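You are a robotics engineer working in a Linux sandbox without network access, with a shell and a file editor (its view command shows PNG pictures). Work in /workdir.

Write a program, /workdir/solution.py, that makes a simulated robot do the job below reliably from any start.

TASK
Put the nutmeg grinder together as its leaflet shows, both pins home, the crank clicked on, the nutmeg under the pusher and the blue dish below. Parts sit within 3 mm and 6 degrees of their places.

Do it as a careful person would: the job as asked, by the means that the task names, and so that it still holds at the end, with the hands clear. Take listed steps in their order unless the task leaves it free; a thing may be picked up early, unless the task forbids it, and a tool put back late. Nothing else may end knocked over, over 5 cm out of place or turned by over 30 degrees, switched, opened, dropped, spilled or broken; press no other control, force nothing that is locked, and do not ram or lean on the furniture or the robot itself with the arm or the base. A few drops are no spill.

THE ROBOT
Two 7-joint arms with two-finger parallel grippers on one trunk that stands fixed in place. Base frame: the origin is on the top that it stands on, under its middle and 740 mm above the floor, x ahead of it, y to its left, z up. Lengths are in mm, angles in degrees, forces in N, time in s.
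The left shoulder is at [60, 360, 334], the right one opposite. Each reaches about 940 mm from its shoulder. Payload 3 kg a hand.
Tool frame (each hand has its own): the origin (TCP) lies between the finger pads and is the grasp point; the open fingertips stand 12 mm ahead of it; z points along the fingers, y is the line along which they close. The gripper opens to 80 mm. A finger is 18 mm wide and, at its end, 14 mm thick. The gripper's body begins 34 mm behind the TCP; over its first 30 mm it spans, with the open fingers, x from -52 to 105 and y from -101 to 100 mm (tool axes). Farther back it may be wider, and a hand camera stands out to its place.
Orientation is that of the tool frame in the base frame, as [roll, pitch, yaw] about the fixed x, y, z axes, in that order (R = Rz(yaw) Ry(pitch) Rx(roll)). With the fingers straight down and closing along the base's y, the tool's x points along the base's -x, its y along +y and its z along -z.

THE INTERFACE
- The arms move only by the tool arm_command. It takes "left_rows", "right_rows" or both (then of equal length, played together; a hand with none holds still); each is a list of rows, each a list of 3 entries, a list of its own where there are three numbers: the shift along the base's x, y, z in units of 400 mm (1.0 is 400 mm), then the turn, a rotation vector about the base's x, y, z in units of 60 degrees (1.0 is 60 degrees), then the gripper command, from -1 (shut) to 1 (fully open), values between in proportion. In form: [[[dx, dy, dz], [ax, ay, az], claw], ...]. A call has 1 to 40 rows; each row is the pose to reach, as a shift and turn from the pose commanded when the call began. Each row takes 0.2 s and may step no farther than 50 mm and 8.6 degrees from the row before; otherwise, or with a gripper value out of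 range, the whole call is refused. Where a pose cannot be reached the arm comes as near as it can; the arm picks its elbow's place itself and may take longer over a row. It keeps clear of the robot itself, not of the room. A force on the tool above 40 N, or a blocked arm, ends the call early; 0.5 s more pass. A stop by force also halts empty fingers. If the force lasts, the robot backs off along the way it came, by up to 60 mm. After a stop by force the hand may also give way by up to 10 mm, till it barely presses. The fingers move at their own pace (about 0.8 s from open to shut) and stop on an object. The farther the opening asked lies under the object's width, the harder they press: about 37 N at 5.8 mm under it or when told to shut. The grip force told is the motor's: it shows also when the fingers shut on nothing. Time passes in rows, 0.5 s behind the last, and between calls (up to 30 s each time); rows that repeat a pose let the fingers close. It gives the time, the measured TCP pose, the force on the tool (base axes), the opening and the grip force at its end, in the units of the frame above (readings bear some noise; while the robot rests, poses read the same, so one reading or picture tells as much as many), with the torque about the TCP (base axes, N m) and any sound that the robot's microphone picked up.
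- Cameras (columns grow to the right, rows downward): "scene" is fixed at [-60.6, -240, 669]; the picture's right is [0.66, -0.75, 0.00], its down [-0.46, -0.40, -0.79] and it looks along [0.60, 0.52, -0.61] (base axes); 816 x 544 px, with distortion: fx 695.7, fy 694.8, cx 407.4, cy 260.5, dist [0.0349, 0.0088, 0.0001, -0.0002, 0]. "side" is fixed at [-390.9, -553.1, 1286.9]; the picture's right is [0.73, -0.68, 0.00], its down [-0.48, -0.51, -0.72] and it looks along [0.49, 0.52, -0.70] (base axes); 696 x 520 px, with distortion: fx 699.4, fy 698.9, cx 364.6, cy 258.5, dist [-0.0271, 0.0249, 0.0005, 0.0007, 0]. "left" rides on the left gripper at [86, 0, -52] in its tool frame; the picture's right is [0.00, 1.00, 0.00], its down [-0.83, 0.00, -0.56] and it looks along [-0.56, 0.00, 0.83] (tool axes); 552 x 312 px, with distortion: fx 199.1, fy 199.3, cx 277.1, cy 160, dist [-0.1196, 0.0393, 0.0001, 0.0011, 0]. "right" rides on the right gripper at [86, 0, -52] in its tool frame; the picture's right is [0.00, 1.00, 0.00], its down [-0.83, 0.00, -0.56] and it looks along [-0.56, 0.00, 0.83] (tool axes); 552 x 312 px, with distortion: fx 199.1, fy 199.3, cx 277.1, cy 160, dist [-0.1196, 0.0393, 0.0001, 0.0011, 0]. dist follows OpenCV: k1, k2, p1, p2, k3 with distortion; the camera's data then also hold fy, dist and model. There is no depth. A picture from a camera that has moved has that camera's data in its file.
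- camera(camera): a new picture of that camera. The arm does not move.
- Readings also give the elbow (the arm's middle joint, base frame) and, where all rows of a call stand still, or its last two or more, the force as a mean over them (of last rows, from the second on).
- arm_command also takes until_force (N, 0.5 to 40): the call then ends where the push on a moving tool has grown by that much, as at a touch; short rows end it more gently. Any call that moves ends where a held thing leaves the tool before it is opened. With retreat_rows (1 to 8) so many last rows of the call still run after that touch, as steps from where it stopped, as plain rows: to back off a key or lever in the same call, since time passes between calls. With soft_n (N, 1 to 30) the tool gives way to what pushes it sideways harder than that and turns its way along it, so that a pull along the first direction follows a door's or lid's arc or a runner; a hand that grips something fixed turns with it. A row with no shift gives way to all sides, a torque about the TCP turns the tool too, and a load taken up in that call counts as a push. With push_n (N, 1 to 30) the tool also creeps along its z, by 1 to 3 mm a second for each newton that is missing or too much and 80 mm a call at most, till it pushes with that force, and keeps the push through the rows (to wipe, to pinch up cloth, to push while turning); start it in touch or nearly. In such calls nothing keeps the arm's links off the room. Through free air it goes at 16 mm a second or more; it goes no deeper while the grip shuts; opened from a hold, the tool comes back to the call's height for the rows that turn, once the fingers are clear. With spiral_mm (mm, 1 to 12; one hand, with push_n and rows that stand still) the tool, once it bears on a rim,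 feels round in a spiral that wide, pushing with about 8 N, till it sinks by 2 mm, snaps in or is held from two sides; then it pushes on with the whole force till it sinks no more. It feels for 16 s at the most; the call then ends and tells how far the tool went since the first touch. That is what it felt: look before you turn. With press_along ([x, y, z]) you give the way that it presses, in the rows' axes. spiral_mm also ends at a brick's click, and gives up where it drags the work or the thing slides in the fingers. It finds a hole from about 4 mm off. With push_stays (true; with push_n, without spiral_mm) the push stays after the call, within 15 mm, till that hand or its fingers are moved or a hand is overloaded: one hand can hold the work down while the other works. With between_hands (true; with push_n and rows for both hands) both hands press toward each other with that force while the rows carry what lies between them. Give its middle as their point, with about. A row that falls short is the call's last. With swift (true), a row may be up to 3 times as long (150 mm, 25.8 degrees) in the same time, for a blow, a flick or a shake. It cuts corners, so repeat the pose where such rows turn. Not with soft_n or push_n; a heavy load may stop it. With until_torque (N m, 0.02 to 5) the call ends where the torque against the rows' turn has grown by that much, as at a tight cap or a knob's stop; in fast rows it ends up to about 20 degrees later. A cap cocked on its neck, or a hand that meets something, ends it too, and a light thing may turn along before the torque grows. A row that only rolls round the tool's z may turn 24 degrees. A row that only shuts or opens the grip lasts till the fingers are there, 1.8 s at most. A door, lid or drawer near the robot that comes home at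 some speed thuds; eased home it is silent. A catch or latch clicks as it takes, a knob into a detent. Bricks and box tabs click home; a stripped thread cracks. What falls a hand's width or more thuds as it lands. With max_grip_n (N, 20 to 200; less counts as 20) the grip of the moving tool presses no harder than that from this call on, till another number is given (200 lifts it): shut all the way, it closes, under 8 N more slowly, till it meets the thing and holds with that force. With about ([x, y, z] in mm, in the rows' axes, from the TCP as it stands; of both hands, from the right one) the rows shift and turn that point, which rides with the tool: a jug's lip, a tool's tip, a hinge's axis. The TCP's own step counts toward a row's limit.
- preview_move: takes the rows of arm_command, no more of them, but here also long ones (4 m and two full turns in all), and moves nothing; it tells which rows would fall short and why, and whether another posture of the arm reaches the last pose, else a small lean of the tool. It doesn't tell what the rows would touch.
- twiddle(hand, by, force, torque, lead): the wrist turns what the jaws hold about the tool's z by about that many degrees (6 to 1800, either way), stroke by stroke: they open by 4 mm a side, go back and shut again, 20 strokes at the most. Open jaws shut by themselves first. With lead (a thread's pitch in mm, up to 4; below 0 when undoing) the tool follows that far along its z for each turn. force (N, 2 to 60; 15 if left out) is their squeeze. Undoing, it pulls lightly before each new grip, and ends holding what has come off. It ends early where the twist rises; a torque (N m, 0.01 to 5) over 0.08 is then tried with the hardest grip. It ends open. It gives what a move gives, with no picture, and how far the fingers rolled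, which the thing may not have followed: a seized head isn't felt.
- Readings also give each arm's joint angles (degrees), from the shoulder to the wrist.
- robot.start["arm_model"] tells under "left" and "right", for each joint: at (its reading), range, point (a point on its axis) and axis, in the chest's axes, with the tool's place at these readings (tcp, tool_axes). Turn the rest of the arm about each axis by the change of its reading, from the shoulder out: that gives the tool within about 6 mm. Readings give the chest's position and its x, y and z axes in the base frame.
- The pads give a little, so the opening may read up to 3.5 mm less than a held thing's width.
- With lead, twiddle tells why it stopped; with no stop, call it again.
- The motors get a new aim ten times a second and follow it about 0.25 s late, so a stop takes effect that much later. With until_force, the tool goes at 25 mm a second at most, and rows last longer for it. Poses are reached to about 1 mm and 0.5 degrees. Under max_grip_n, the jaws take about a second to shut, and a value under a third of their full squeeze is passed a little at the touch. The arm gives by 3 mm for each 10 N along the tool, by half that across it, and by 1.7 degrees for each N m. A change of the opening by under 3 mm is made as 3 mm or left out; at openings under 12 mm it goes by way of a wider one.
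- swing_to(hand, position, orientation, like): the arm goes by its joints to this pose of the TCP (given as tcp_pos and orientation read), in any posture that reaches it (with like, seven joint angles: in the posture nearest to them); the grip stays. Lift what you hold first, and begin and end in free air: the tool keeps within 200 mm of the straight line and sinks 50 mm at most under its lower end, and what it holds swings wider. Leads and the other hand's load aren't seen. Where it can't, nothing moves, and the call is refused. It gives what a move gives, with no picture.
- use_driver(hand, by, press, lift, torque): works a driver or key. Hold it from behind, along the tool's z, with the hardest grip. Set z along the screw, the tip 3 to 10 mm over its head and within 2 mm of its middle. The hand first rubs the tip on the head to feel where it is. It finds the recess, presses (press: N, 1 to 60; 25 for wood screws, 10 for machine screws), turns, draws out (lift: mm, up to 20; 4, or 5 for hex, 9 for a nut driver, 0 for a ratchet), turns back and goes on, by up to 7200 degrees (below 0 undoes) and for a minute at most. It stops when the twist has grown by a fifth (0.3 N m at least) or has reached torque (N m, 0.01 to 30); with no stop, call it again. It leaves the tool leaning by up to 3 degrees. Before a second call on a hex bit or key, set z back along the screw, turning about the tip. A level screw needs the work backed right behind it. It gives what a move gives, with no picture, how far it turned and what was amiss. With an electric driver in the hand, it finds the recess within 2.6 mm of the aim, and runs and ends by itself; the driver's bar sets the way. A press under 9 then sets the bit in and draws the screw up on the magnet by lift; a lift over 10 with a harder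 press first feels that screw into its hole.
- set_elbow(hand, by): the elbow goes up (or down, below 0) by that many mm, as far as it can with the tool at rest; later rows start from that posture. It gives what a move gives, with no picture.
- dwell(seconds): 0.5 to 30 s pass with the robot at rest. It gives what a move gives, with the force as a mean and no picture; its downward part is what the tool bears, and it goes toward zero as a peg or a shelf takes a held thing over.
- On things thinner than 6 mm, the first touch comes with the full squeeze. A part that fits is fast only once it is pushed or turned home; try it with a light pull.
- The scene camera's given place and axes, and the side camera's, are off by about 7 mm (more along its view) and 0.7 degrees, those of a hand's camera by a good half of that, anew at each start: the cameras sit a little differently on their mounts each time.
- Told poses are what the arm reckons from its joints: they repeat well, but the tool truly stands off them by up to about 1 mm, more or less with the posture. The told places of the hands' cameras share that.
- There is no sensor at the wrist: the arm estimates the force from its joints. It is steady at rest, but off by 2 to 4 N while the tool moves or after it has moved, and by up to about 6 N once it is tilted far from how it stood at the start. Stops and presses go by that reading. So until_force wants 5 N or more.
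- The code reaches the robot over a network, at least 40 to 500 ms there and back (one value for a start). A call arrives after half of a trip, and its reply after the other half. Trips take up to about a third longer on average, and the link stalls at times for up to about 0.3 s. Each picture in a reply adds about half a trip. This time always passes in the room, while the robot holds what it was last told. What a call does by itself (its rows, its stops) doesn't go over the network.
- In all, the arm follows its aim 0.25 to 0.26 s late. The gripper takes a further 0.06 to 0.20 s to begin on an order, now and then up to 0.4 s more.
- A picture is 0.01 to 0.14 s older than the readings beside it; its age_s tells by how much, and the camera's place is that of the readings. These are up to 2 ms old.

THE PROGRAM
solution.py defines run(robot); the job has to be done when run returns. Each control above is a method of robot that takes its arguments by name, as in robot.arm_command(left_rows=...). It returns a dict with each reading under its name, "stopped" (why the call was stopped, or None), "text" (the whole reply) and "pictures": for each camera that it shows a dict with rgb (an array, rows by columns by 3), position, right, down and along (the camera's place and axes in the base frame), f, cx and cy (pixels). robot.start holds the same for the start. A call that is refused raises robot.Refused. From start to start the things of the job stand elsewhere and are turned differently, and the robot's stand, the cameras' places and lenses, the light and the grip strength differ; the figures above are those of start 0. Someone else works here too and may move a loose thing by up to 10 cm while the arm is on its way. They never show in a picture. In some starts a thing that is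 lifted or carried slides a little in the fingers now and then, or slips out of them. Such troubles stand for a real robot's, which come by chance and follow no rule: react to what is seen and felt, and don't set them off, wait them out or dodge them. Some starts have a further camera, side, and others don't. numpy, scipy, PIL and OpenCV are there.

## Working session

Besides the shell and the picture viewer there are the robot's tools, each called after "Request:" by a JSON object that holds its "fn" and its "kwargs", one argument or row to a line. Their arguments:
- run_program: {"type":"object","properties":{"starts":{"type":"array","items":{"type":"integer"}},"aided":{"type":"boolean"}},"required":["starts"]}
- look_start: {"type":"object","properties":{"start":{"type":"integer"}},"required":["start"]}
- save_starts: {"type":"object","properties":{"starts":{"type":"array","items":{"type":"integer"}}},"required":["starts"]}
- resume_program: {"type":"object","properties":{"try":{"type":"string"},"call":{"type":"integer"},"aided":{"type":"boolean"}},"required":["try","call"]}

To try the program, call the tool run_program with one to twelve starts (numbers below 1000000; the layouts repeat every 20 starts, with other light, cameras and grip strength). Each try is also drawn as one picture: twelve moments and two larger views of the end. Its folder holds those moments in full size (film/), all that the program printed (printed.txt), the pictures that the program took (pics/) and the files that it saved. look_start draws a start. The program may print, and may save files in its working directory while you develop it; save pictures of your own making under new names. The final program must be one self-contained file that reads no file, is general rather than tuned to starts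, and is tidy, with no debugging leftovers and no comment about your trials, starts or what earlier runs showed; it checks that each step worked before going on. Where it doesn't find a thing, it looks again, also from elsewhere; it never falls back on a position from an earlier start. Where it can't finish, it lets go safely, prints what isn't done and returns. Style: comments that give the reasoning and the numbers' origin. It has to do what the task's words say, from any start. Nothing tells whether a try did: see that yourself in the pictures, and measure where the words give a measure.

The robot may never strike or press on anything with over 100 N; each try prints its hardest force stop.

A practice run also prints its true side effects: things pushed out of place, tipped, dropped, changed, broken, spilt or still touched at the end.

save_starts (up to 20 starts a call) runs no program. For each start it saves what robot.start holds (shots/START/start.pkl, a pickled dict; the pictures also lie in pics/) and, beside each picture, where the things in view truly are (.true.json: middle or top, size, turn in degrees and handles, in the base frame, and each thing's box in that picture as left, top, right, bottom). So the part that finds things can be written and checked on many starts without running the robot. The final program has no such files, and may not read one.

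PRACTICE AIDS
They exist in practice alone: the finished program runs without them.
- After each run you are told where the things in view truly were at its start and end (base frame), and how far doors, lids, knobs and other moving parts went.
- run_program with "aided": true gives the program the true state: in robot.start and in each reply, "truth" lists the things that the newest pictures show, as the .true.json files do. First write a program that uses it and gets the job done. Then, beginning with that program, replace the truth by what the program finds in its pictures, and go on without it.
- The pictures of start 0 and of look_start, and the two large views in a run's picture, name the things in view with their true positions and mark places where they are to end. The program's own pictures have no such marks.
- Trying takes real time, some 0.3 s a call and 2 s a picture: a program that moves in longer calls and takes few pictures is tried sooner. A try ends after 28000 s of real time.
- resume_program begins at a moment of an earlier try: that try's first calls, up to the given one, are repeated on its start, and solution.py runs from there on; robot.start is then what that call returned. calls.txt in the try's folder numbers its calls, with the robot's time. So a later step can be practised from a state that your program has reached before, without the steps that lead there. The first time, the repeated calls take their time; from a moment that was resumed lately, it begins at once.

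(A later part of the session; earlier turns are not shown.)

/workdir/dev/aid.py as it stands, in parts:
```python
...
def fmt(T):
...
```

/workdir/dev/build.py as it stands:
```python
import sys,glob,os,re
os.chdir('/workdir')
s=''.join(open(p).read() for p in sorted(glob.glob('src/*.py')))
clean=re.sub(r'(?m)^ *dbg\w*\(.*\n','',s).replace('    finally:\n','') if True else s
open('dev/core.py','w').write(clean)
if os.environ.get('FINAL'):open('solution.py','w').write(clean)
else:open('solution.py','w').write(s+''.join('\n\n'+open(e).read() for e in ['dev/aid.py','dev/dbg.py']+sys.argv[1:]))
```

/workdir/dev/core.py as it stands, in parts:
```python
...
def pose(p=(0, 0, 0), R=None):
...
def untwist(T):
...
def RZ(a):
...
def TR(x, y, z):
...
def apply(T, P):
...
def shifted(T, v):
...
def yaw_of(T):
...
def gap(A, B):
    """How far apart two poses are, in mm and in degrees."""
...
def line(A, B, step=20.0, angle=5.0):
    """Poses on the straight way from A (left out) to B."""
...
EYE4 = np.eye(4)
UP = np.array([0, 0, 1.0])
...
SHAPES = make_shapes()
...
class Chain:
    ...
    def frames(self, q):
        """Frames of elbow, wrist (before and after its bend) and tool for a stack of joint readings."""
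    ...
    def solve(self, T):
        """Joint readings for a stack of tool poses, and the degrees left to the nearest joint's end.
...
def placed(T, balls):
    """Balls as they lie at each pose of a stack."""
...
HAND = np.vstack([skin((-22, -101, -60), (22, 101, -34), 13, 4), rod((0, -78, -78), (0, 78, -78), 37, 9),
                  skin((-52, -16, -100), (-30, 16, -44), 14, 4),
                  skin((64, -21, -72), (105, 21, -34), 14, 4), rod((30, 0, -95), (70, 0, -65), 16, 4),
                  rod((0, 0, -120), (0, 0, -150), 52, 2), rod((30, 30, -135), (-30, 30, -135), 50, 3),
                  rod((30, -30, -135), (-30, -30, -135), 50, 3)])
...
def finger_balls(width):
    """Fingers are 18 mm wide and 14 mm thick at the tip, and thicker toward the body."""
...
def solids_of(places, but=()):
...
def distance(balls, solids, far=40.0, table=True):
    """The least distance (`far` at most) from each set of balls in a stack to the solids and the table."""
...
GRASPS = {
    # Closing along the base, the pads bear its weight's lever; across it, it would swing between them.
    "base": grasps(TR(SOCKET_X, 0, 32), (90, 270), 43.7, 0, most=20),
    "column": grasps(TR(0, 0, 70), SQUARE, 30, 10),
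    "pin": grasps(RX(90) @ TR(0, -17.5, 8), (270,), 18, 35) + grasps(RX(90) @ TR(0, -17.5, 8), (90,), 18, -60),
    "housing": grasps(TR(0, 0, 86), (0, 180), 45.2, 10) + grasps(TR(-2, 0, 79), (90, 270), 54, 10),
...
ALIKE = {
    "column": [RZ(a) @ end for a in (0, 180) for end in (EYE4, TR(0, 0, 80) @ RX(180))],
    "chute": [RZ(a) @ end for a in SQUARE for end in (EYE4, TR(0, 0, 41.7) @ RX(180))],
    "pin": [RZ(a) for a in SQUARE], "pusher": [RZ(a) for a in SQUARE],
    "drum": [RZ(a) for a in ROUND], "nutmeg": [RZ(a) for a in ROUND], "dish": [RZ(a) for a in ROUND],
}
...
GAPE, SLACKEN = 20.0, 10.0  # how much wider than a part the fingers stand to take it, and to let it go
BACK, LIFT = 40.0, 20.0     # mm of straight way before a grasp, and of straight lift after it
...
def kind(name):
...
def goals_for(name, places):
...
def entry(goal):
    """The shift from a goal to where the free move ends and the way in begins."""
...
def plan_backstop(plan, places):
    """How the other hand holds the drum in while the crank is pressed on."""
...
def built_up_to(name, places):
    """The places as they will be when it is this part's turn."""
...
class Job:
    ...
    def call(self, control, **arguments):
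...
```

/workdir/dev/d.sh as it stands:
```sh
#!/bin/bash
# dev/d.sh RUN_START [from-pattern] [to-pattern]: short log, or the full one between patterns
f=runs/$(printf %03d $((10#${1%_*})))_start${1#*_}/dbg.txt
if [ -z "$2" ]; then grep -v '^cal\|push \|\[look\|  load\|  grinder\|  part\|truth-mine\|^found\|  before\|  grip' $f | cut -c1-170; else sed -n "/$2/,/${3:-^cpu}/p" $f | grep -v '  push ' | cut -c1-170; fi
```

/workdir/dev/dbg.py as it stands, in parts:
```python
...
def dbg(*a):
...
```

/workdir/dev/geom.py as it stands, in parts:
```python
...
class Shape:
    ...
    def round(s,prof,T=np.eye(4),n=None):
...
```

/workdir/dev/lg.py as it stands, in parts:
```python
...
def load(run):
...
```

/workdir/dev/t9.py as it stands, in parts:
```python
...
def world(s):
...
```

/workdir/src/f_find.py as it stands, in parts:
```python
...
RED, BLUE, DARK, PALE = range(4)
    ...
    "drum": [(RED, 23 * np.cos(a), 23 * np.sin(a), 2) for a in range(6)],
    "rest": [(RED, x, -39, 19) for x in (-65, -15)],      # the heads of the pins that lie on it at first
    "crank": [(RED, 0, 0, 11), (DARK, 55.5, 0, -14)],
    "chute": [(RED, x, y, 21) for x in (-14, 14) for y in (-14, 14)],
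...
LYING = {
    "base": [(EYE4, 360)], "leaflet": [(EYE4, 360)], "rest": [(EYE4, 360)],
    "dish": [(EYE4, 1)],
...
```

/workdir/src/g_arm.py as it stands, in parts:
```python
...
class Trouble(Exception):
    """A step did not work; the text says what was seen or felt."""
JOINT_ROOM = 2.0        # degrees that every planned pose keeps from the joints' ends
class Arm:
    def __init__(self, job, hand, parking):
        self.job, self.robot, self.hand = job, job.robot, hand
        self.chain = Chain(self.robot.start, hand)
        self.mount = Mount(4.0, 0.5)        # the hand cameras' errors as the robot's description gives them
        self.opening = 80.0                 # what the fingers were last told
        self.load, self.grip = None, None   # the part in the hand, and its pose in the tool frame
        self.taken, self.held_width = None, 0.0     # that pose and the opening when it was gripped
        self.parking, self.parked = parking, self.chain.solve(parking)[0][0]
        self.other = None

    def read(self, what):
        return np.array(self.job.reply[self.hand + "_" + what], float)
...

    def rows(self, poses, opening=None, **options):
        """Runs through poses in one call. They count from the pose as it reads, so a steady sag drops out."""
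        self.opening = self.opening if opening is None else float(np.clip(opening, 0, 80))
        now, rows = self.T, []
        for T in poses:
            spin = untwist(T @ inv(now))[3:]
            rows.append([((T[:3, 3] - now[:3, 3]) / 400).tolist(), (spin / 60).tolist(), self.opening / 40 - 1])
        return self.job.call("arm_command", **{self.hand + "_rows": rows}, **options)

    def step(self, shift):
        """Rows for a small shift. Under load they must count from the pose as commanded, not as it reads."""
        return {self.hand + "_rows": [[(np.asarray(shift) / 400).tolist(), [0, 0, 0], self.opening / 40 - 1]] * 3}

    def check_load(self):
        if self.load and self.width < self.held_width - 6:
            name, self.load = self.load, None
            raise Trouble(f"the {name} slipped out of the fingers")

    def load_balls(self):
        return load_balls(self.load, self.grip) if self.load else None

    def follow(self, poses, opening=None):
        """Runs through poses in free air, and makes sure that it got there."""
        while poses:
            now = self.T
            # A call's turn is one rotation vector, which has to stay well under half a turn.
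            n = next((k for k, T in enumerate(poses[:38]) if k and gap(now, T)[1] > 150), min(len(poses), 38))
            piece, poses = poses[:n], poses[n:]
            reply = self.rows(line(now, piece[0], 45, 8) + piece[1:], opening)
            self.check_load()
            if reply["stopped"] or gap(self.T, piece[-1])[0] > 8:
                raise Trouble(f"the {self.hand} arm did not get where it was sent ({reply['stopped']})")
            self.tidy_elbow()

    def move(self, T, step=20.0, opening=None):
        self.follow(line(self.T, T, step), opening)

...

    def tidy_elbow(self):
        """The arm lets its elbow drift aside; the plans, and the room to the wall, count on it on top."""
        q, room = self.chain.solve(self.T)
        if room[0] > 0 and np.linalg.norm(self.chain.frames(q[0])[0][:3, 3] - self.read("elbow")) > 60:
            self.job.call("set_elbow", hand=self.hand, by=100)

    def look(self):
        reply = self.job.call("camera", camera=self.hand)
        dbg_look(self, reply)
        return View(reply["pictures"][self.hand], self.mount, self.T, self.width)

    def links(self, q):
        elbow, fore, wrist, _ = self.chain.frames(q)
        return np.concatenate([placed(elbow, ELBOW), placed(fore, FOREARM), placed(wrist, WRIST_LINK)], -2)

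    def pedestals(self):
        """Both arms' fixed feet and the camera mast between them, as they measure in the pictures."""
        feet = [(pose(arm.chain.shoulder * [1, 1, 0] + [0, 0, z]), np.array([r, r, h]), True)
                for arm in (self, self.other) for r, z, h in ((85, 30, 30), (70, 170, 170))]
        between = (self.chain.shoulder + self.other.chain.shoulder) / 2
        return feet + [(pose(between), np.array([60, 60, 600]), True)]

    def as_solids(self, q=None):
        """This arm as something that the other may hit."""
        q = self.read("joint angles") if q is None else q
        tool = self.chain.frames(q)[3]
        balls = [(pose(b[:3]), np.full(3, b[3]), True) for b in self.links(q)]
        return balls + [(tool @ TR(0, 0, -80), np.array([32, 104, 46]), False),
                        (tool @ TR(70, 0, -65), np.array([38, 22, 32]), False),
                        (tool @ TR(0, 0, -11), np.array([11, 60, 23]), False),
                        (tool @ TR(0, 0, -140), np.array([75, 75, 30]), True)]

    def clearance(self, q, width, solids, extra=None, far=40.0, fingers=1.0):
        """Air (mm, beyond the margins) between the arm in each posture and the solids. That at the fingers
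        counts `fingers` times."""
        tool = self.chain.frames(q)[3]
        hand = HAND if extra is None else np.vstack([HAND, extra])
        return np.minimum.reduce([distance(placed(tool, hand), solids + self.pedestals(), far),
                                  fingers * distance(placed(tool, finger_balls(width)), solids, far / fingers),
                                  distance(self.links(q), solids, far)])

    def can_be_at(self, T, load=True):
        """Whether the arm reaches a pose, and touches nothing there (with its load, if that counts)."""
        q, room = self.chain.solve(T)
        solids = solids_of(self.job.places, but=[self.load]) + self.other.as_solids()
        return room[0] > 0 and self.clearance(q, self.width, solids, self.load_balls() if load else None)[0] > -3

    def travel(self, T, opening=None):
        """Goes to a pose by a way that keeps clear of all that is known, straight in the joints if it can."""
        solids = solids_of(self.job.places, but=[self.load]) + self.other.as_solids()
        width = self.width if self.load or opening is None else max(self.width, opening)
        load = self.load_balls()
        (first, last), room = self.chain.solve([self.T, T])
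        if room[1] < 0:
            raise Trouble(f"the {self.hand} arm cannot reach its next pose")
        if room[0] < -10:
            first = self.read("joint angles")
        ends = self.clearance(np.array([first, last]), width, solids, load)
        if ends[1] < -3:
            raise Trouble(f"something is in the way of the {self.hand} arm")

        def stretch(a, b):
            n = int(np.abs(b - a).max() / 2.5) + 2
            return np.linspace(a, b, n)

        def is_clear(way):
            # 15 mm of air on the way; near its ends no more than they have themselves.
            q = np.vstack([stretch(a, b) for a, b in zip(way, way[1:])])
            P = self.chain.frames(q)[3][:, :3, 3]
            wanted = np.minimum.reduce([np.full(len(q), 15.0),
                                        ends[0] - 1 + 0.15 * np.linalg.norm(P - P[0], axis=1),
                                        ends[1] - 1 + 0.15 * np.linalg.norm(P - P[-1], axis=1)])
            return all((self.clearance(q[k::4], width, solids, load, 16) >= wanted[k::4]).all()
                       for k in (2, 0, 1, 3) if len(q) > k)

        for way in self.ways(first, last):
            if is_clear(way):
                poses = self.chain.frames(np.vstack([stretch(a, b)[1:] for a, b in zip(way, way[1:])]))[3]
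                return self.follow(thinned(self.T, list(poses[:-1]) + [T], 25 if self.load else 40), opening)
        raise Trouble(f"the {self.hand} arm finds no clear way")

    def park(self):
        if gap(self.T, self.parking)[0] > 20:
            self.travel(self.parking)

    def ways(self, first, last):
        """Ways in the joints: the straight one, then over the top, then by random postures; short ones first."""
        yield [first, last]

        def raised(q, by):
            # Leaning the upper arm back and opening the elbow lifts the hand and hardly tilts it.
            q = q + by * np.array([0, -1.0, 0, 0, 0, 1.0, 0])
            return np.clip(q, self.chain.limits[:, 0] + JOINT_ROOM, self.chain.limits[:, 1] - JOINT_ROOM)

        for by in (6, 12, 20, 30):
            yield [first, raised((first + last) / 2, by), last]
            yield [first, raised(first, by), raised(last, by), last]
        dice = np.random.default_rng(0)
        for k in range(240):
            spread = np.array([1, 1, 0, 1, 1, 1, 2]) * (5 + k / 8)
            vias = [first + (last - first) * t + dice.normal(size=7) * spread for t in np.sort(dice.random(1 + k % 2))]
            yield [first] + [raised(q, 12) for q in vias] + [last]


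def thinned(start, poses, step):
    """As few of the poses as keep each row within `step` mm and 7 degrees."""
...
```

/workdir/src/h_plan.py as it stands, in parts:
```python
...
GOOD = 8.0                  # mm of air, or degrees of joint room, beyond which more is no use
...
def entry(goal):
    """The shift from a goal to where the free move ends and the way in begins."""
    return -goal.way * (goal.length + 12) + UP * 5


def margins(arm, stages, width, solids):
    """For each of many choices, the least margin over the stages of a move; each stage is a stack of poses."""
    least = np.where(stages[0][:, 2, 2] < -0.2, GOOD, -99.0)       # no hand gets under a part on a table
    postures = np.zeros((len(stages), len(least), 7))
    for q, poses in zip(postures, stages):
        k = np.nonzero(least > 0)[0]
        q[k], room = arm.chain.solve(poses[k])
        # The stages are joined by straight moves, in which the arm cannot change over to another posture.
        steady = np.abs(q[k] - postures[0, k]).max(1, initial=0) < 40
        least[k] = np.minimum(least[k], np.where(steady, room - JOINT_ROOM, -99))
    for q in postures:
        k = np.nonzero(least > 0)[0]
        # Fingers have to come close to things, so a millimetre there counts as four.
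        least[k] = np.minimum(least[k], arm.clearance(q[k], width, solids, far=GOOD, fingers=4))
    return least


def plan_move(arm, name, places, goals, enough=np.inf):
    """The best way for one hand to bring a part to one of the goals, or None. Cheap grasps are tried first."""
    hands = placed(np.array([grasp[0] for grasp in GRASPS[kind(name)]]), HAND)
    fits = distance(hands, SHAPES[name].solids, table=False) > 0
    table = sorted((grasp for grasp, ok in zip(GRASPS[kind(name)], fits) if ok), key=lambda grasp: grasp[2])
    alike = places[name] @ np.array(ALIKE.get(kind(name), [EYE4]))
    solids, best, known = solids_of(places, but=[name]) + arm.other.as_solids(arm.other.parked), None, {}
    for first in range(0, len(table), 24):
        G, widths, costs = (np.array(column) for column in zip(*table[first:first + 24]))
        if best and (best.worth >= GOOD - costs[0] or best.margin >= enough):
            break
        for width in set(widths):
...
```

```bash
cd /workdir; python3 - <<'E'
def sub(p,a,b,n=1):
    s=open(p).read();assert s.count(a)>=1,(p,a);open(p,'w').write(s.replace(a,b) if n==0 else s.replace(a,b,n))
def between(p,a,b,new):
    s=open(p).read();i=s.index(a);j=s.index(b,i) if b else len(s);open(p,'w').write(s[:i]+new+s[j:])
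g='src/g_arm.py'
sub(g,"        self.other = None\n","        self.other = None\n        self.barred = []                    # poses that looked reachable, but are not\n")
between(g,"    def rows(","    def step(",'''    def as_rows(self, poses):
        """Rows through poses. They count from the pose as it reads, so a steady sag drops out."""
        now = self.T
        return {self.hand + "_rows": [[((T[:3, 3] - now[:3, 3]) / 400).tolist(), (untwist(T @ inv(now))[3:] / 60).tolist(),
                                       self.opening / 40 - 1] for T in poses]}

    def rows(self, poses, opening=None, **options):
        self.opening = self.opening if opening is None else float(np.clip(opening, 0, 80))
        return self.job.call("arm_command", **self.as_rows(poses), **options)

''')
between(g,"    def check_load(","    def load_balls(",'''    def check_load(self):
        if self.load and (self.width < self.held_width - 6 or "left the tool" in str(self.job.reply["stopped"])):
            name, self.load = self.load, None
            self.job.places[name] = self.T @ self.grip
            self.job.lost.add(name)
            raise Trouble(f"the {name} slipped out of the fingers")

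''')
between(g,"    def follow(","    def move(",'''    def follow(self, poses, opening=None):
        """Runs through poses in free air, and makes sure that it got there."""
        while poses:
            now = self.T
            # The arm shares a turn of the hand out among its joints, so its elbow is seen to every 70 degrees.
            n = next((k for k, T in enumerate(poses[:38]) if k and gap(now, T)[1] > 70), min(len(poses), 38))
            piece, poses = poses[:n], poses[n:]
            reply = self.rows(line(now, piece[0], 45, 8) + piece[1:], opening)
            self.check_load()
            if reply["stopped"] or gap(self.T, piece[-1])[0] > 8:
                self.barred.append((poses or piece)[-1])
                raise Trouble(f"the {self.hand} arm did not get where it was sent ({reply['stopped'] or 'out of reach'})")
            self.tidy_elbow()

''')
between(g,"    def tidy_elbow(","    def look(",'''    def tidy_elbow(self):
        """The arm lets its elbow drift aside; the plans, and the room to the wall, count on it on top."""
        q, room = self.chain.solve(self.T)
        if room[0] > 0 and np.linalg.norm(self.chain.frames(q[0])[0][:3, 3] - self.read("elbow")) > 35:
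            dbg("   elbow", self.hand, (self.read("joint angles") - q[0]).round(), self.job.reply["time"])
            self.job.call("set_elbow", hand=self.hand, by=100)
            dbg("   elbow", self.hand, (self.read("joint angles") - q[0]).round(), self.job.reply["time"])

    def reaches(self, T):
        """Asks the robot, which keeps a wider berth of itself in places, whether a pose can be had."""
        self.other.park()
        first, last = self.chain.solve([self.T, T])[0]
        way = list(self.chain.frames(np.linspace(first, last, 8)[1:-1])[3]) + [T]
        if "no clear posture" in self.job.call("preview_move", **self.as_rows(way))["text"]:
            self.barred.append(T)
            dbg("  barred", self.hand, fmt(T))
            return False
        return True

''')
between(g,"    def pedestals(","    def as_solids(",'''    def pedestals(self):
        """Both arms' fixed feet and the camera mast between them, as they measure in the pictures, with the
        berth that the robot keeps of them."""
        feet = [(pose(arm.chain.shoulder * [1, 1, 0] + [0, 0, z]), np.array([r, r, h]), True)
                for arm, radius in ((self, 78), (self.other, 87)) for r, z, h in ((90, 30, 30), (radius, 200, 200))]
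        between = (self.chain.shoulder + self.other.chain.shoulder) / 2
        return feet + [(pose(between), np.array([60, 60, 600]), True)]

''')
sub(g,'''        return balls + [(tool @ TR(0, 0, -80)''','''        return balls + [(pose(self.chain.shoulder), np.array([70, 70, 70]), True),
                        (tool @ TR(0, 0, -80)''')
between(g,"    def clearance(","    def can_be_at(",'''    def hand_clearance(self, tool, width, solids, extra=None, far=40.0, fingers=1.0):
        """Air (mm, beyond the margins) between the hand at each pose and the solids. That at the fingers
        counts `fingers` times."""
        hand = HAND if extra is None else np.vstack([HAND, extra])
        return np.minimum(distance(placed(tool, hand), solids + self.pedestals(), far),
                          fingers * distance(placed(tool, finger_balls(width)), solids, far / fingers))

    def clearance(self, q, width, solids, extra=None, far=40.0, fingers=1.0):
        """The same for the whole arm in each posture."""
        return np.minimum(self.hand_clearance(self.chain.frames(q)[3], width, solids, extra, far, fingers),
                          distance(self.links(q), solids, far))

''')
between(g,"        if room[1] < 0:\n            raise Trouble(f\"the {self.hand} arm cannot","    def park(",'''        if room[0] < -10:
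            first = self.read("joint angles")
        ends = self.clearance(np.array([first, last]), width, solids, load)

        def postures(way):
            return np.vstack([np.linspace(a, b, int(np.abs(b - a).max() / 2.5) + 2)[1:] for a, b in zip(way, way[1:])])

        def is_clear(q, air):
            # Near its ends, a way needs no more air than they have themselves.
            P = self.chain.frames(np.vstack([first, q]))[3][:, :3, 3]
            wanted = np.minimum.reduce([np.full(len(q), air),
                                        ends[0] - 1 + air / 100 * np.linalg.norm(P[1:] - P[0], axis=1),
                                        ends[1] - 1 + air / 100 * np.linalg.norm(P[1:] - P[-1], axis=1)])
            return all((self.clearance(q[k::4], width, solids, load, air + 1) >= wanted[k::4]).all()
                       for k in (2, 0, 1, 3) if len(q) > k)

        for air, tries in ((15, 30), (8, 120), (3, 300)) if room[1] > 0 and ends[1] > -3 else ():
            for q in map(postures, self.ways(first, last, tries)):
                if is_clear(q, air):
                    dbg("   way", self.hand, air, len(q)) if air < 15 else None
                    poses = list(self.chain.frames(q)[3][:-1]) + [T]
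                    return self.follow(thinned(self.T, poses, 25 if self.load else 40), opening)
        self.barred.append(T)
        raise Trouble(f"the {self.hand} arm finds no clear way")

''')
between(g,"    def ways(","def thinned(",'''    def ways(self, first, last, tries):
        """Ways in the joints: the straight one, then over the top, then by random postures; short ones first."""
        def exits(q):
            T = self.chain.frames(q)[3]
            poses = [shifted(T @ TR(0, 0, -back), UP * up) for up in (50, 110, 180) for back in (0, 50)]
            found, room = self.chain.solve(poses)
            return [[]] + [[p] for p, r in zip(found, room) if r > JOINT_ROOM and np.abs(p - q).max() < 60]

        yield from sorted(([first] + a + b + [last] for a in exits(first) for b in exits(last)),
                          key=lambda way: np.abs(np.diff(way, axis=0)[:, :6]).max(1).sum() + len(way))
        dice = np.random.default_rng(tries)
        for k in range(tries):
            # Leaning the upper arm back and opening the elbow lifts the hand and hardly tilts it.
            spread, lift = np.array([1, 1, 0, 1, 1, 1, 2]) * (4 + 25 * k / tries), np.array([0, -12, 0, 0, 0, 12, 0])
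            vias = [first + (last - first) * t + dice.normal(size=7) * spread + lift for t in np.sort(dice.random(1 + k % 2))]
            yield [first, *np.clip(vias, self.chain.limits[:, 0] + JOINT_ROOM, self.chain.limits[:, 1] - JOINT_ROOM), last]


''')
h='src/h_plan.py'
between(h,"def margins(","def plan_move(",'''def margins(arm, stages, width, solids):
    """For each of many choices, the least margin over a move. Each stage is a stack of poses, and is joined
    to the first by a straight line."""
    least = np.where(stages[0][:, 2, 2] < -0.2, GOOD, -99.0)       # no hand gets under a part on a table
    for T in arm.barred:
        for poses in stages:
            alike = np.einsum("nij,ij->n", poses[:, :3, :3], T[:3, :3]) > 1 + 2 * np.cos(np.radians(7))
            least[alike & (np.linalg.norm(poses[:, :3, 3] - T[:3, 3], axis=1) < 15)] = -99
    postures = np.zeros((len(stages), len(least), 7))
    for q, poses in zip(postures, stages):
        k = np.nonzero(least > 0)[0]
        q[k], room = arm.chain.solve(poses[k])
        # On a straight line, the arm cannot change over to another posture.
        steady = np.abs(q[k] - postures[0, k]).max(1, initial=0) < 40
        least[k] = np.minimum(least[k], np.where(steady, room - JOINT_ROOM, -99))
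    # Fingers have to come close to things, so a millimetre there counts as four.
    for q in postures:
        k = np.nonzero(least > 0)[0]
        least[k] = np.minimum(least[k], arm.clearance(q[k], width, solids, far=GOOD, fingers=4))
    for poses in stages[1:] if len(least) else ():
        for part in np.linspace(0, 1, int(gap(stages[0][0], poses[0])[0] / 12) + 2)[1:-1]:
            k = np.nonzero(least > 0)[0]
            tool = stages[0][k] + part * (poses[k] - stages[0][k])
            least[k] = np.minimum(least[k], arm.hand_clearance(tool, width, solids, far=GOOD, fingers=4))
    return least


''')
sub(h,"return -goal.way * (goal.length + 12) + UP * 5","return -goal.way * (goal.length + 12) + UP * 5 * (goal.way[2] < -0.5)")
f='src/f_find.py'
sub(f,'''    "rest": [(RED, x, -39, 19) for x in (-65, -15)],      # the heads of the pins that lie on it at first\n''','')
sub(f,''', "rest": [(EYE4, 360)],''',',')
s=open(f).read()
s+='''

def rest_under(places):
    """The rest is wood on wood and shows badly, but at first the pins and the drum lie on it: their middles
    at (-65, -15), (-15, -15) and (60, 0)."""
    pins = (apply(places["pin1"], [0, 0, 13.5]) + apply(places["pin2"], [0, 0, 13.5])) / 2
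    x, y, _ = apply(places["drum"], [0, 0, 44])
    return TR(x, y, 0) @ RZ(np.degrees(np.arctan2(y - pins[1], x - pins[0]) - np.arctan2(15, 100))) @ TR(-60, 0, 0)
'''
open(f,'w').write(s)
E
grep -n "LYING = " -A3 src/f_find.py; sed -i 's/^clean=.*/clean=re.sub(r"(?m)^ *dbg\\w*\\(.*\\n","",s).replace("    finally:\\n","")/' dev/build.py; python3 dev/build.py; export OMP_NUM_THREADS=1 OPENBLAS_NUM_THREADS=1; cd dev; (python3 t9.py 0 1 2 3 4 5 6 7 9 > /tmp/a.txt 2>&1 &  python3 t9.py 10 11 12 13 14 15 16 17 19 > /tmp/b.txt 2>&1; wait); cat /tmp/a.txt /tmp/b.txt
```

```text
109:LYING = {
110-    "base": [(EYE4, 360)], "leaflet": [(EYE4, 360)],
111-    "dish": [(EYE4, 1)],
112-    "chute": [(EYE4, 90), (on_side(18, 42), 180)],
0 6s base [438. 352.] 0 [crank: None NONE None 18s] [pusher: pusher 2/t5 [530. 443.] 35s] colu 8/t30 pin1 2/t35 hous 8/t40 pin2 6/t55/s8 drum 8/t35 cran NONE chut 8/t5 nutm R4/t10 push 8/t5 dish 1/t-30
1 9s base [433. 438.] -90 -> [20.  0.] -2 2/t5 [column: housing 2/t50 [280. 381.] 9s] [crank: None NONE None 2s] colu 3/t45 pin1 3/t45/s8 hous 8/t35 pin2 6/t55/s8 drum 8/t35 cran NONE chut 8/t5 nutm 4/t-10 push 8/t5 dish 1/t-30
2 7s base [365. 346.] 139 -> [  0. -20.] 0 3/t20 colu 8/t60 pin1 6/t50 hous R8/t10 pin2 6/t55/s8 drum 8/t35 cran R4/t-10 chut 8/t20 nutm R8/t-0 push 8/t20 dish 1/t-30
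3 27s base [380. 453.] 88 [dish: None NONE None 7s] colu 7/t40 pin1 4/t40 hous 1/t35 pin2 6/t55/s8 drum 8/t30 cran R6/t-0 chut 8/t10 nutm 7/t-5 push 8/t5 dish NONE
4 3s base [396. 313.] -4 colu 8/t40 pin1 6/t50 hous R8/t25 pin2 6/t55/s8 drum 8/t35 cran R6/t-0 chut 8/t15 nutm R8/t-0 push 8/t10 dish 1/t-30
5 16s base [465. 355.] 2 -> [-20.  20.] 17 8/t15 colu R7/t-20 pin1 4/t40 hous 8/t30 pin2 6/t55/s8 drum 8/t35 cran R8/t5 chut 5/t55 nutm 6/t5 push 8/t5 dish 1/t-30
6 45s base [380. 332.] 173 -> [ 40. -20.] 13 8/t15 colu 8/t55 pin1 5/t45 hous R8/t-15 pin2 6/t55/s8 drum 8/t35 cran R5/t15 chut 0/t20 nutm R7/t5 push 8/t5 dish 1/t-30
7 28s base [425. 376.] -10 -> [40.  0.] 15 2/t20 [pin1: pusher 8/t5 [580. 315.] 23s] colu 8/t40 pin1 3/t40 hous 8/t55 pin2 4/t55 drum 8/t35 cran R8/t15 chut 8/t40 nutm 3/t10 push 8/t5 dish 1/t-30
9 4s base [433. 300.] -170 -> [0. 0.] 5 5/t10 colu 8/t30 pin1 4/t40 hous 5/t50 pin2 4/t55 drum 8/t35 cran R8/t15 chut 8/t5 nutm 8/t-0 push 8/t5 dish 1/t-30
10 17s base [446. 387.] -10 -> [0. 0.] 0 7/t20 colu 8/t30 pin1 4/t40 hous R8/t-25 pin2 6/t55/s8 drum 6/t-10/s24 cran 1/t15 chut 8/t5 nutm 8/t-0 push 8/t5 dish 1/t-30
11 10s base [369. 245.] -25 colu 8/t40 pin1 4/t40 hous R8/t-10 pin2 6/t55/s8 drum 8/t35 cran R0/t15 chut 8/t15 nutm R8/t-0 push 8/t10 dish 1/t-30
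12 17s base [445. 381.] -1 -> [-20.   0.] 29 8/t15 colu 8/t10 pin1 4/t40 hous 4/t40 pin2 2/t55 drum 8/t35 cran R8/t10 chut 8/t5 nutm 7/t5 push 8/t5 dish 1/t-30
13 7s base [368. 352.] -175 -> [  0. -20.] 2 2/t20 [housing: None NONE None 3s] colu 8/t50 pin1 6/t50 hous NONE pin2 6/t55/s8 drum 8/t35 cran R4/t-10 chut 8/t20 nutm R4/t-10 push 8/t15 dish 1/t-30
14 50s base [474. 355.] -151 -> [-20.  20.] 14 8/t15 colu 8/t45 pin1 4/t40 hous 8/t45 pin2 6/t55/s8 drum 8/t35 cran R8/t15 chut 8/t5 nutm 1/t15 push 8/t5 dish 1/t-30
15 47s base [445. 350.] 2 -> [-60.  20.] 30 8/t20 colu 5/t30 pin1 4/t40 hous R8/t-15 pin2 6/t55/s8 drum 6/t-10/s24 cran R6/t10 chut 3/t-25 nutm R7/t-5 push 8/t10 dish 1/t-30
16 7s base [393. 338.] 158 -> [20.  0.] 0 8/t15 colu 8/t20 pin1 4/t40 hous R8/t-0 pin2 6/t55/s8 drum 8/t35 cran R8/t-0 chut 8/t10 nutm R7/t5 push 8/t5 dish 1/t-30
17 4s base [435. 277.] -177 -> [0. 0.] 1 8/t15 colu R8/t10 pin1 5/t45 hous R8/t10 pin2 4/t55 drum 8/t35 cran R8/t15 chut 8/t5 nutm 8/t-0 push 8/t5 dish 1/t-30
19 45s base [466. 372.] 171 -> [0. 0.] 30 8/t10 [pin1: None NONE None 18s] colu 8/t45 pin1 NONE hous 2/t45 pin2 4/t55 drum 8/t35 cran R8/t10 chut 8/t5 nutm 8/t-0 push 8/t5 dish 1/t-30
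```

```bash
cd /workdir
cat > dev/why.py <<'E'
from t9 import *
import collections
def cause(arm,Ts,width,P,name):
    """least margin and its cause for each choice; Ts list of stacks"""
    n=len(Ts[0]);out=[(99,'')]*n
    def upd(v,c):
        for i in range(n):
            if v[i]<out[i][0]:out[i]=(v[i],c if isinstance(c,str) else c[i])
    for s,T in enumerate(Ts):
        q,room=arm.chain.solve(T);lim=np.minimum(q-arm.chain.limits[:,0],arm.chain.limits[:,1]-q)
        upd(room-JOINT_ROOM,['noIK' if r<=-99 else f'q{l.argmin()+1}' if l.min()<=r+1e-6 else 'qx' for r,l in zip(room,lim)])
        ok=room>0;H=placed(T,HAND);F=placed(T,finger_balls(width));LK=arm.links(q)
        groups={k:solids_of({k:v}) for k,v in P.items() if k!=name};groups['other']=arm.other.as_solids(arm.other.parked);groups['table']=[]
        if 'leaflet' in groups:groups['wall']=groups['leaflet'][1:];groups['leaflet']=groups['leaflet'][:1]
        for k,S in groups.items():
            tb=k=='table';upd(distance(H,S,table=tb),'H-'+k);upd(4*distance(F,S,table=tb),'F-'+k);upd(np.where(ok,distance(LK,S,table=tb),99),'L-'+k)
        upd(distance(H,arm.pedestals(),table=False),'H-ped')
    return out
def why(arm,name,P,top=4):
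    tab=[g for g in GRASPS[kind(name)] if distance(placed(g[0][None],HAND),SHAPES[name].solids,table=False)[0]>0];G=np.array([g[0] for g in tab]);w=max(g[1] for g in tab)
    al=P[name]@np.array(ALIKE.get(kind(name),[EYE4]));T=(al[:,None]@G).reshape(-1,4,4)
    pick=cause(arm,[T,T@TR(0,0,-BACK),TR(0,0,LIFT)@T],min(w+GAPE,80),P,name);pick=[(m,c) if S[2,2]<-.2 else(-99,'up') for (m,c),S in zip(pick,T)]
    bp=[max(pick[j::len(G)]) for j in range(len(G))]
    put=[max(x) for x in zip(*[cause(arm,[g.pose@G,pose(entry(g))@g.pose@G,g.pose@G@TR(0,0,-BACK)],w+SLACKEN,P,name) for g in goals_for(name,P)])]
    t=lambda j:round(np.degrees(np.arccos(-(P[name]@G[j])[2,2].clip(-1,1))))
    f=lambda x:f'{x[0]:.0f} {x[1]}'
    print(' ',arm.hand,name,P[name][:2,3].round(),'pick:',[(j,t(j),f(bp[j])) for j in sorted(range(len(G)),key=lambda j:-bp[j][0])[:top]])
    print('      put:',[(j,t(j),f(put[j])) for j in sorted(range(len(G)),key=lambda j:-put[j][0])[:top]])
    print('      both:',[(j,t(j),f(bp[j]),f(put[j])) for j in sorted(range(len(G)),key=lambda j:-min(bp[j][0],put[j][0]))[:top]])
if __name__=='__main__':
  for a in sys.argv[1:]:
    s,name=a.split(':')[:2];P,L,R=world(int(s));print(a,'base',P['base'][:2,3].round(),round(yaw_of(P['base'])),'leaflet',P['leaflet'][:2,3].round())
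    if a.count(':')>1:x,y,t=map(float,a.split(':')[2].split(','));P['base']=TR(x,y,0)@RZ(t)
    P=built_up_to(name,P)
    for arm in(L,R):
        why(arm,name,P,3)
        if name=='crank':
            p=plan_move(arm,name,P,goals_for(name,P));print('      backstop',p and plan_backstop(p,P)[0])
E
cd dev; export OMP_NUM_THREADS=1 OPENBLAS_NUM_THREADS=1; python3 why.py 0:crank 1:crank:453,438,-2 13:housing:368,332,2 19:pin1:466,372,0 8:crank 18:housing:440,380,0
```

```text
0:crank base [438. 352.] 0 leaflet [452. 484.]
  left crank [267. 150.] pick: [(30, 25, '6 F-table'), (31, 30, '5 F-table'), (32, 35, '4 F-table')]
      put: [(56, 165, '0 q4'), (45, 165, '0 q4'), (28, 15, '-0 q4')]
      both: [(28, 15, '1 q4', '-0 q4'), (5, 15, '1 q4', '-0 q4'), (4, 20, '-1 H-rest', '-1 H-housing')]
      backstop None
  right crank [267. 150.] pick: [(8, 0, '18 F-table'), (25, 0, '18 F-table'), (9, 5, '15 F-table')]
      put: [(38, 160, '25 q7'), (39, 165, '22 H-housing'), (64, 155, '20 H-housing')]
      both: [(11, 15, '10 F-table', '-1 L-other'), (22, 15, '10 F-table', '-1 L-other'), (23, 10, '12 F-table', '-1 qx')]
      backstop None
1:crank:453,438,-2 base [433. 438.] -90 leaflet [393. 551.]
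  left crank [274. 268.] pick: [(32, 35, '4 F-table'), (31, 30, '3 q4'), (33, 40, '3 F-table')]
      put: [(27, 10, '4 q4'), (6, 10, '4 q4'), (28, 15, '2 H-housing')]
      both: [(30, 25, '-0 q4', '-3 H-housing'), (29, 20, '-3 q4', '-1 H-housing'), (4, 20, '-3 q4', '-1 H-housing')]
      backstop None
  right crank [274. 268.] pick: [(8, 0, '18 F-table'), (9, 5, '15 F-table'), (7, 5, '15 F-table')]
      put: [(39, 165, '17 L-other'), (40, 170, '15 qx'), (62, 165, '13 H-housing')]
      both: [(34, 140, '-99 up', '-19 L-other'), (35, 145, '-99 up', '-5 L-other'), (36, 150, '-99 up', '-1 L-other')]
      backstop None
13:housing:368,332,2 base [368. 352.] -175 leaflet [444. 480.]
  left housing [221. 412.] pick: [(87, 35, '-1 q4'), (74, 35, '-1 q4'), (75, 40, '-2 H-leaflet')]
      put: [(26, 65, '37 q4'), (25, 60, '34 q4'), (24, 55, '31 q4')]
      both: [(87, 35, '-1 q4', '-1 q4'), (74, 35, '-1 q4', '-1 q4'), (75, 40, '-2 H-leaflet', '-0 q4')]
  right housing [221. 412.] pick: [(26, 65, '-18 H-ped'), (27, 65, '-18 H-ped'), (25, 60, '-19 H-ped')]
      put: [(11, 10, '40 H-base'), (42, 10, '40 H-base'), (43, 15, '40 H-base')]
      both: [(19, 30, '-23 H-ped', '-6 qx'), (35, 25, '-25 H-ped', '10 qx'), (36, 20, '-27 H-ped', '12 L-other')]
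19:pin1:466,372,0 base [466. 372.] 171 leaflet [455. 514.]
  left pin1 [367. 186.] pick: [(13, 10, '9 qx'), (14, 15, '8 F-rest'), (15, 20, '7 F-rest')]
      put: [(16, 25, '-5 H-column'), (17, 30, '-5 H-drum'), (14, 15, '-5 H-column')]
      both: [(16, 25, '5 F-rest', '-5 H-column'), (17, 30, '4 F-rest', '-5 H-drum'), (14, 15, '8 F-rest', '-5 H-column')]
  right pin1 [367. 186.] pick: [(36, 10, '10 qx'), (37, 5, '8 H-drum'), (35, 15, '6 qx')]
      put: [(35, 15, '-3 H-drum'), (33, 25, '-5 H-drum'), (34, 20, '-5 H-drum')]
      both: [(35, 15, '6 qx', '-3 H-drum'), (33, 25, '5 qx', '-5 H-drum'), (34, 20, '5 qx', '-5 H-drum')]
8:crank base [445. 473.] -7 leaflet [421. 577.]
  left crank [248. 309.] pick: [(33, 40, '-1 q4'), (32, 35, '-4 q4'), (31, 30, '-7 q4')]
      put: [(27, 10, '6 H-housing'), (26, 5, '4 q4'), (28, 15, '2 H-housing')]
      both: [(31, 30, '-7 q4', '-7 H-housing'), (30, 25, '-9 q4', '-3 H-housing'), (3, 25, '-9 q4', '-3 H-housing')]
      backstop None
  right crank [248. 309.] pick: [(4, 20, '-2 L-other'), (5, 15, '-13 L-other'), (29, 20, '-16 H-ped')]
      put: [(0, 40, '-101 noIK'), (1, 35, '-101 noIK'), (2, 30, '-101 noIK')]
      both: [(0, 40, '-101 noIK', '-101 noIK'), (1, 35, '-101 noIK', '-101 noIK'), (2, 30, '-101 noIK', '-101 noIK')]
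      backstop None
18:housing:440,380,0 base [346. 347.] 81 leaflet [438. 484.]
  left housing [161. 520.] pick: [(48, 40, '-7 q4'), (5, 40, '-7 q4'), (6, 35, '-9 q4')]
      put: [(23, 50, '40 H-base'), (24, 55, '40 H-base'), (25, 60, '40 H-base')]
      both: [(70, 15, '-12 q4', '8 q4'), (45, 25, '-14 q4', '-13 qx'), (8, 25, '-14 q4', '-13 qx')]
  right housing [161. 520.] pick: [(102, 40, '-89 L-other'), (59, 40, '-89 L-other'), (103, 45, '-94 H-ped')]
      put: [(63, 20, '33 qx'), (64, 15, '26 qx'), (62, 25, '26 qx')]
      both: [(102, 40, '-89 L-other', '2 q7'), (59, 40, '-89 L-other', '12 qx'), (103, 45, '-94 H-ped', '11 qx')]
```

```bash
cd /workdir; cat dev/postures.txt; python3 - <<'E'
import pickle
s=pickle.load(open('/workdir/shots/0/start.pkl','rb'))
print(s['arm_model']['left']['range'],s['arm_model']['right']['range'])
E
```

```text
    def postures(self, T, q7, branch):
        """Joint readings for tool poses, given joint 7 and which way (1 or -1) the wrist bends.

        Joint 7 fixes the wrist point, whose distance from the shoulder fixes the elbow's bend. The forearm
        stands square to the wrist's bending axis, which leaves it two directions."""
        def dot(u, v):
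            return (u * v).sum(-1, keepdims=True)

        a = np.radians(self.sign * q7)[..., None]
        z = T[..., :3, 2] + 0 * a
        x = T[..., :3, 0] * np.cos(a) - T[..., :3, 1] * np.sin(a)
        y = np.cross(z, x)
        w = T[..., :3, 3] - TOOL * z + WRIST * x - self.shoulder
        with np.errstate(invalid="ignore"):
            q4 = (np.arccos((dot(w, w) - LINK_A ** 2 - LINK_B ** 2) / (2 * LINK_A * LINK_B))
                  + np.arctan2(CRANKED, UPPER) + np.arctan2(CRANKED, FORE))
            across = CRANKED * np.cos(q4) - UPPER * np.sin(q4) - CRANKED     # w in the forearm's frame
            along = CRANKED * np.sin(q4) + UPPER * np.cos(q4) + FORE
            q6 = branch[..., None] * np.arccos(along / np.hypot(dot(w, x), dot(w, z))) - np.arctan2(dot(w, x), dot(w, z))
        fore_z = z * np.cos(q6) - x * np.sin(q6)
        fore_x = (w - along * fore_z) / across
        fore_y = np.cross(fore_z, fore_x)
        q5 = np.arctan2(dot(np.cross(fore_y, y), fore_z), dot(fore_y, y))
        upper = fore_z * np.cos(q4) - fore_x * np.sin(q4)
        # The upper arm may count as leaning forward or back; the way with less roll in joint 3 is taken.
        side = unit(np.cross(UP, upper))
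        forward = np.where(dot(side, fore_y) < 0, -1, 1)
        side = side * forward
        q1, q2 = np.arctan2(-side[..., :1], side[..., 1:2]), forward * np.arccos(np.clip(upper[..., 2:], -1, 1))
        q3 = np.arctan2(dot(np.cross(side, fore_y), upper), dot(side, fore_y))
        q = np.degrees(np.concatenate([q1, q2, q3, q4, q5, q6, a + 0 * q1], -1))
        q[..., 5] = wrap(q[..., 5] - 70) + 70
        return q * [self.sign, 1, self.sign, 1, self.sign, 1, self.sign]

[[-164.0, 164.0], [-99.0, 99.0], [-164.0, 164.0], [6.0, 174.0], [-164.0, 164.0], [-33.0, 179.0], [-209.0, 119.0]] [[-164.0, 164.0], [-99.0, 99.0], [-164.0, 164.0], [6.0, 174.0], [-164.0, 164.0], [-33.0, 179.0], [-209.0, 119.0]]
```

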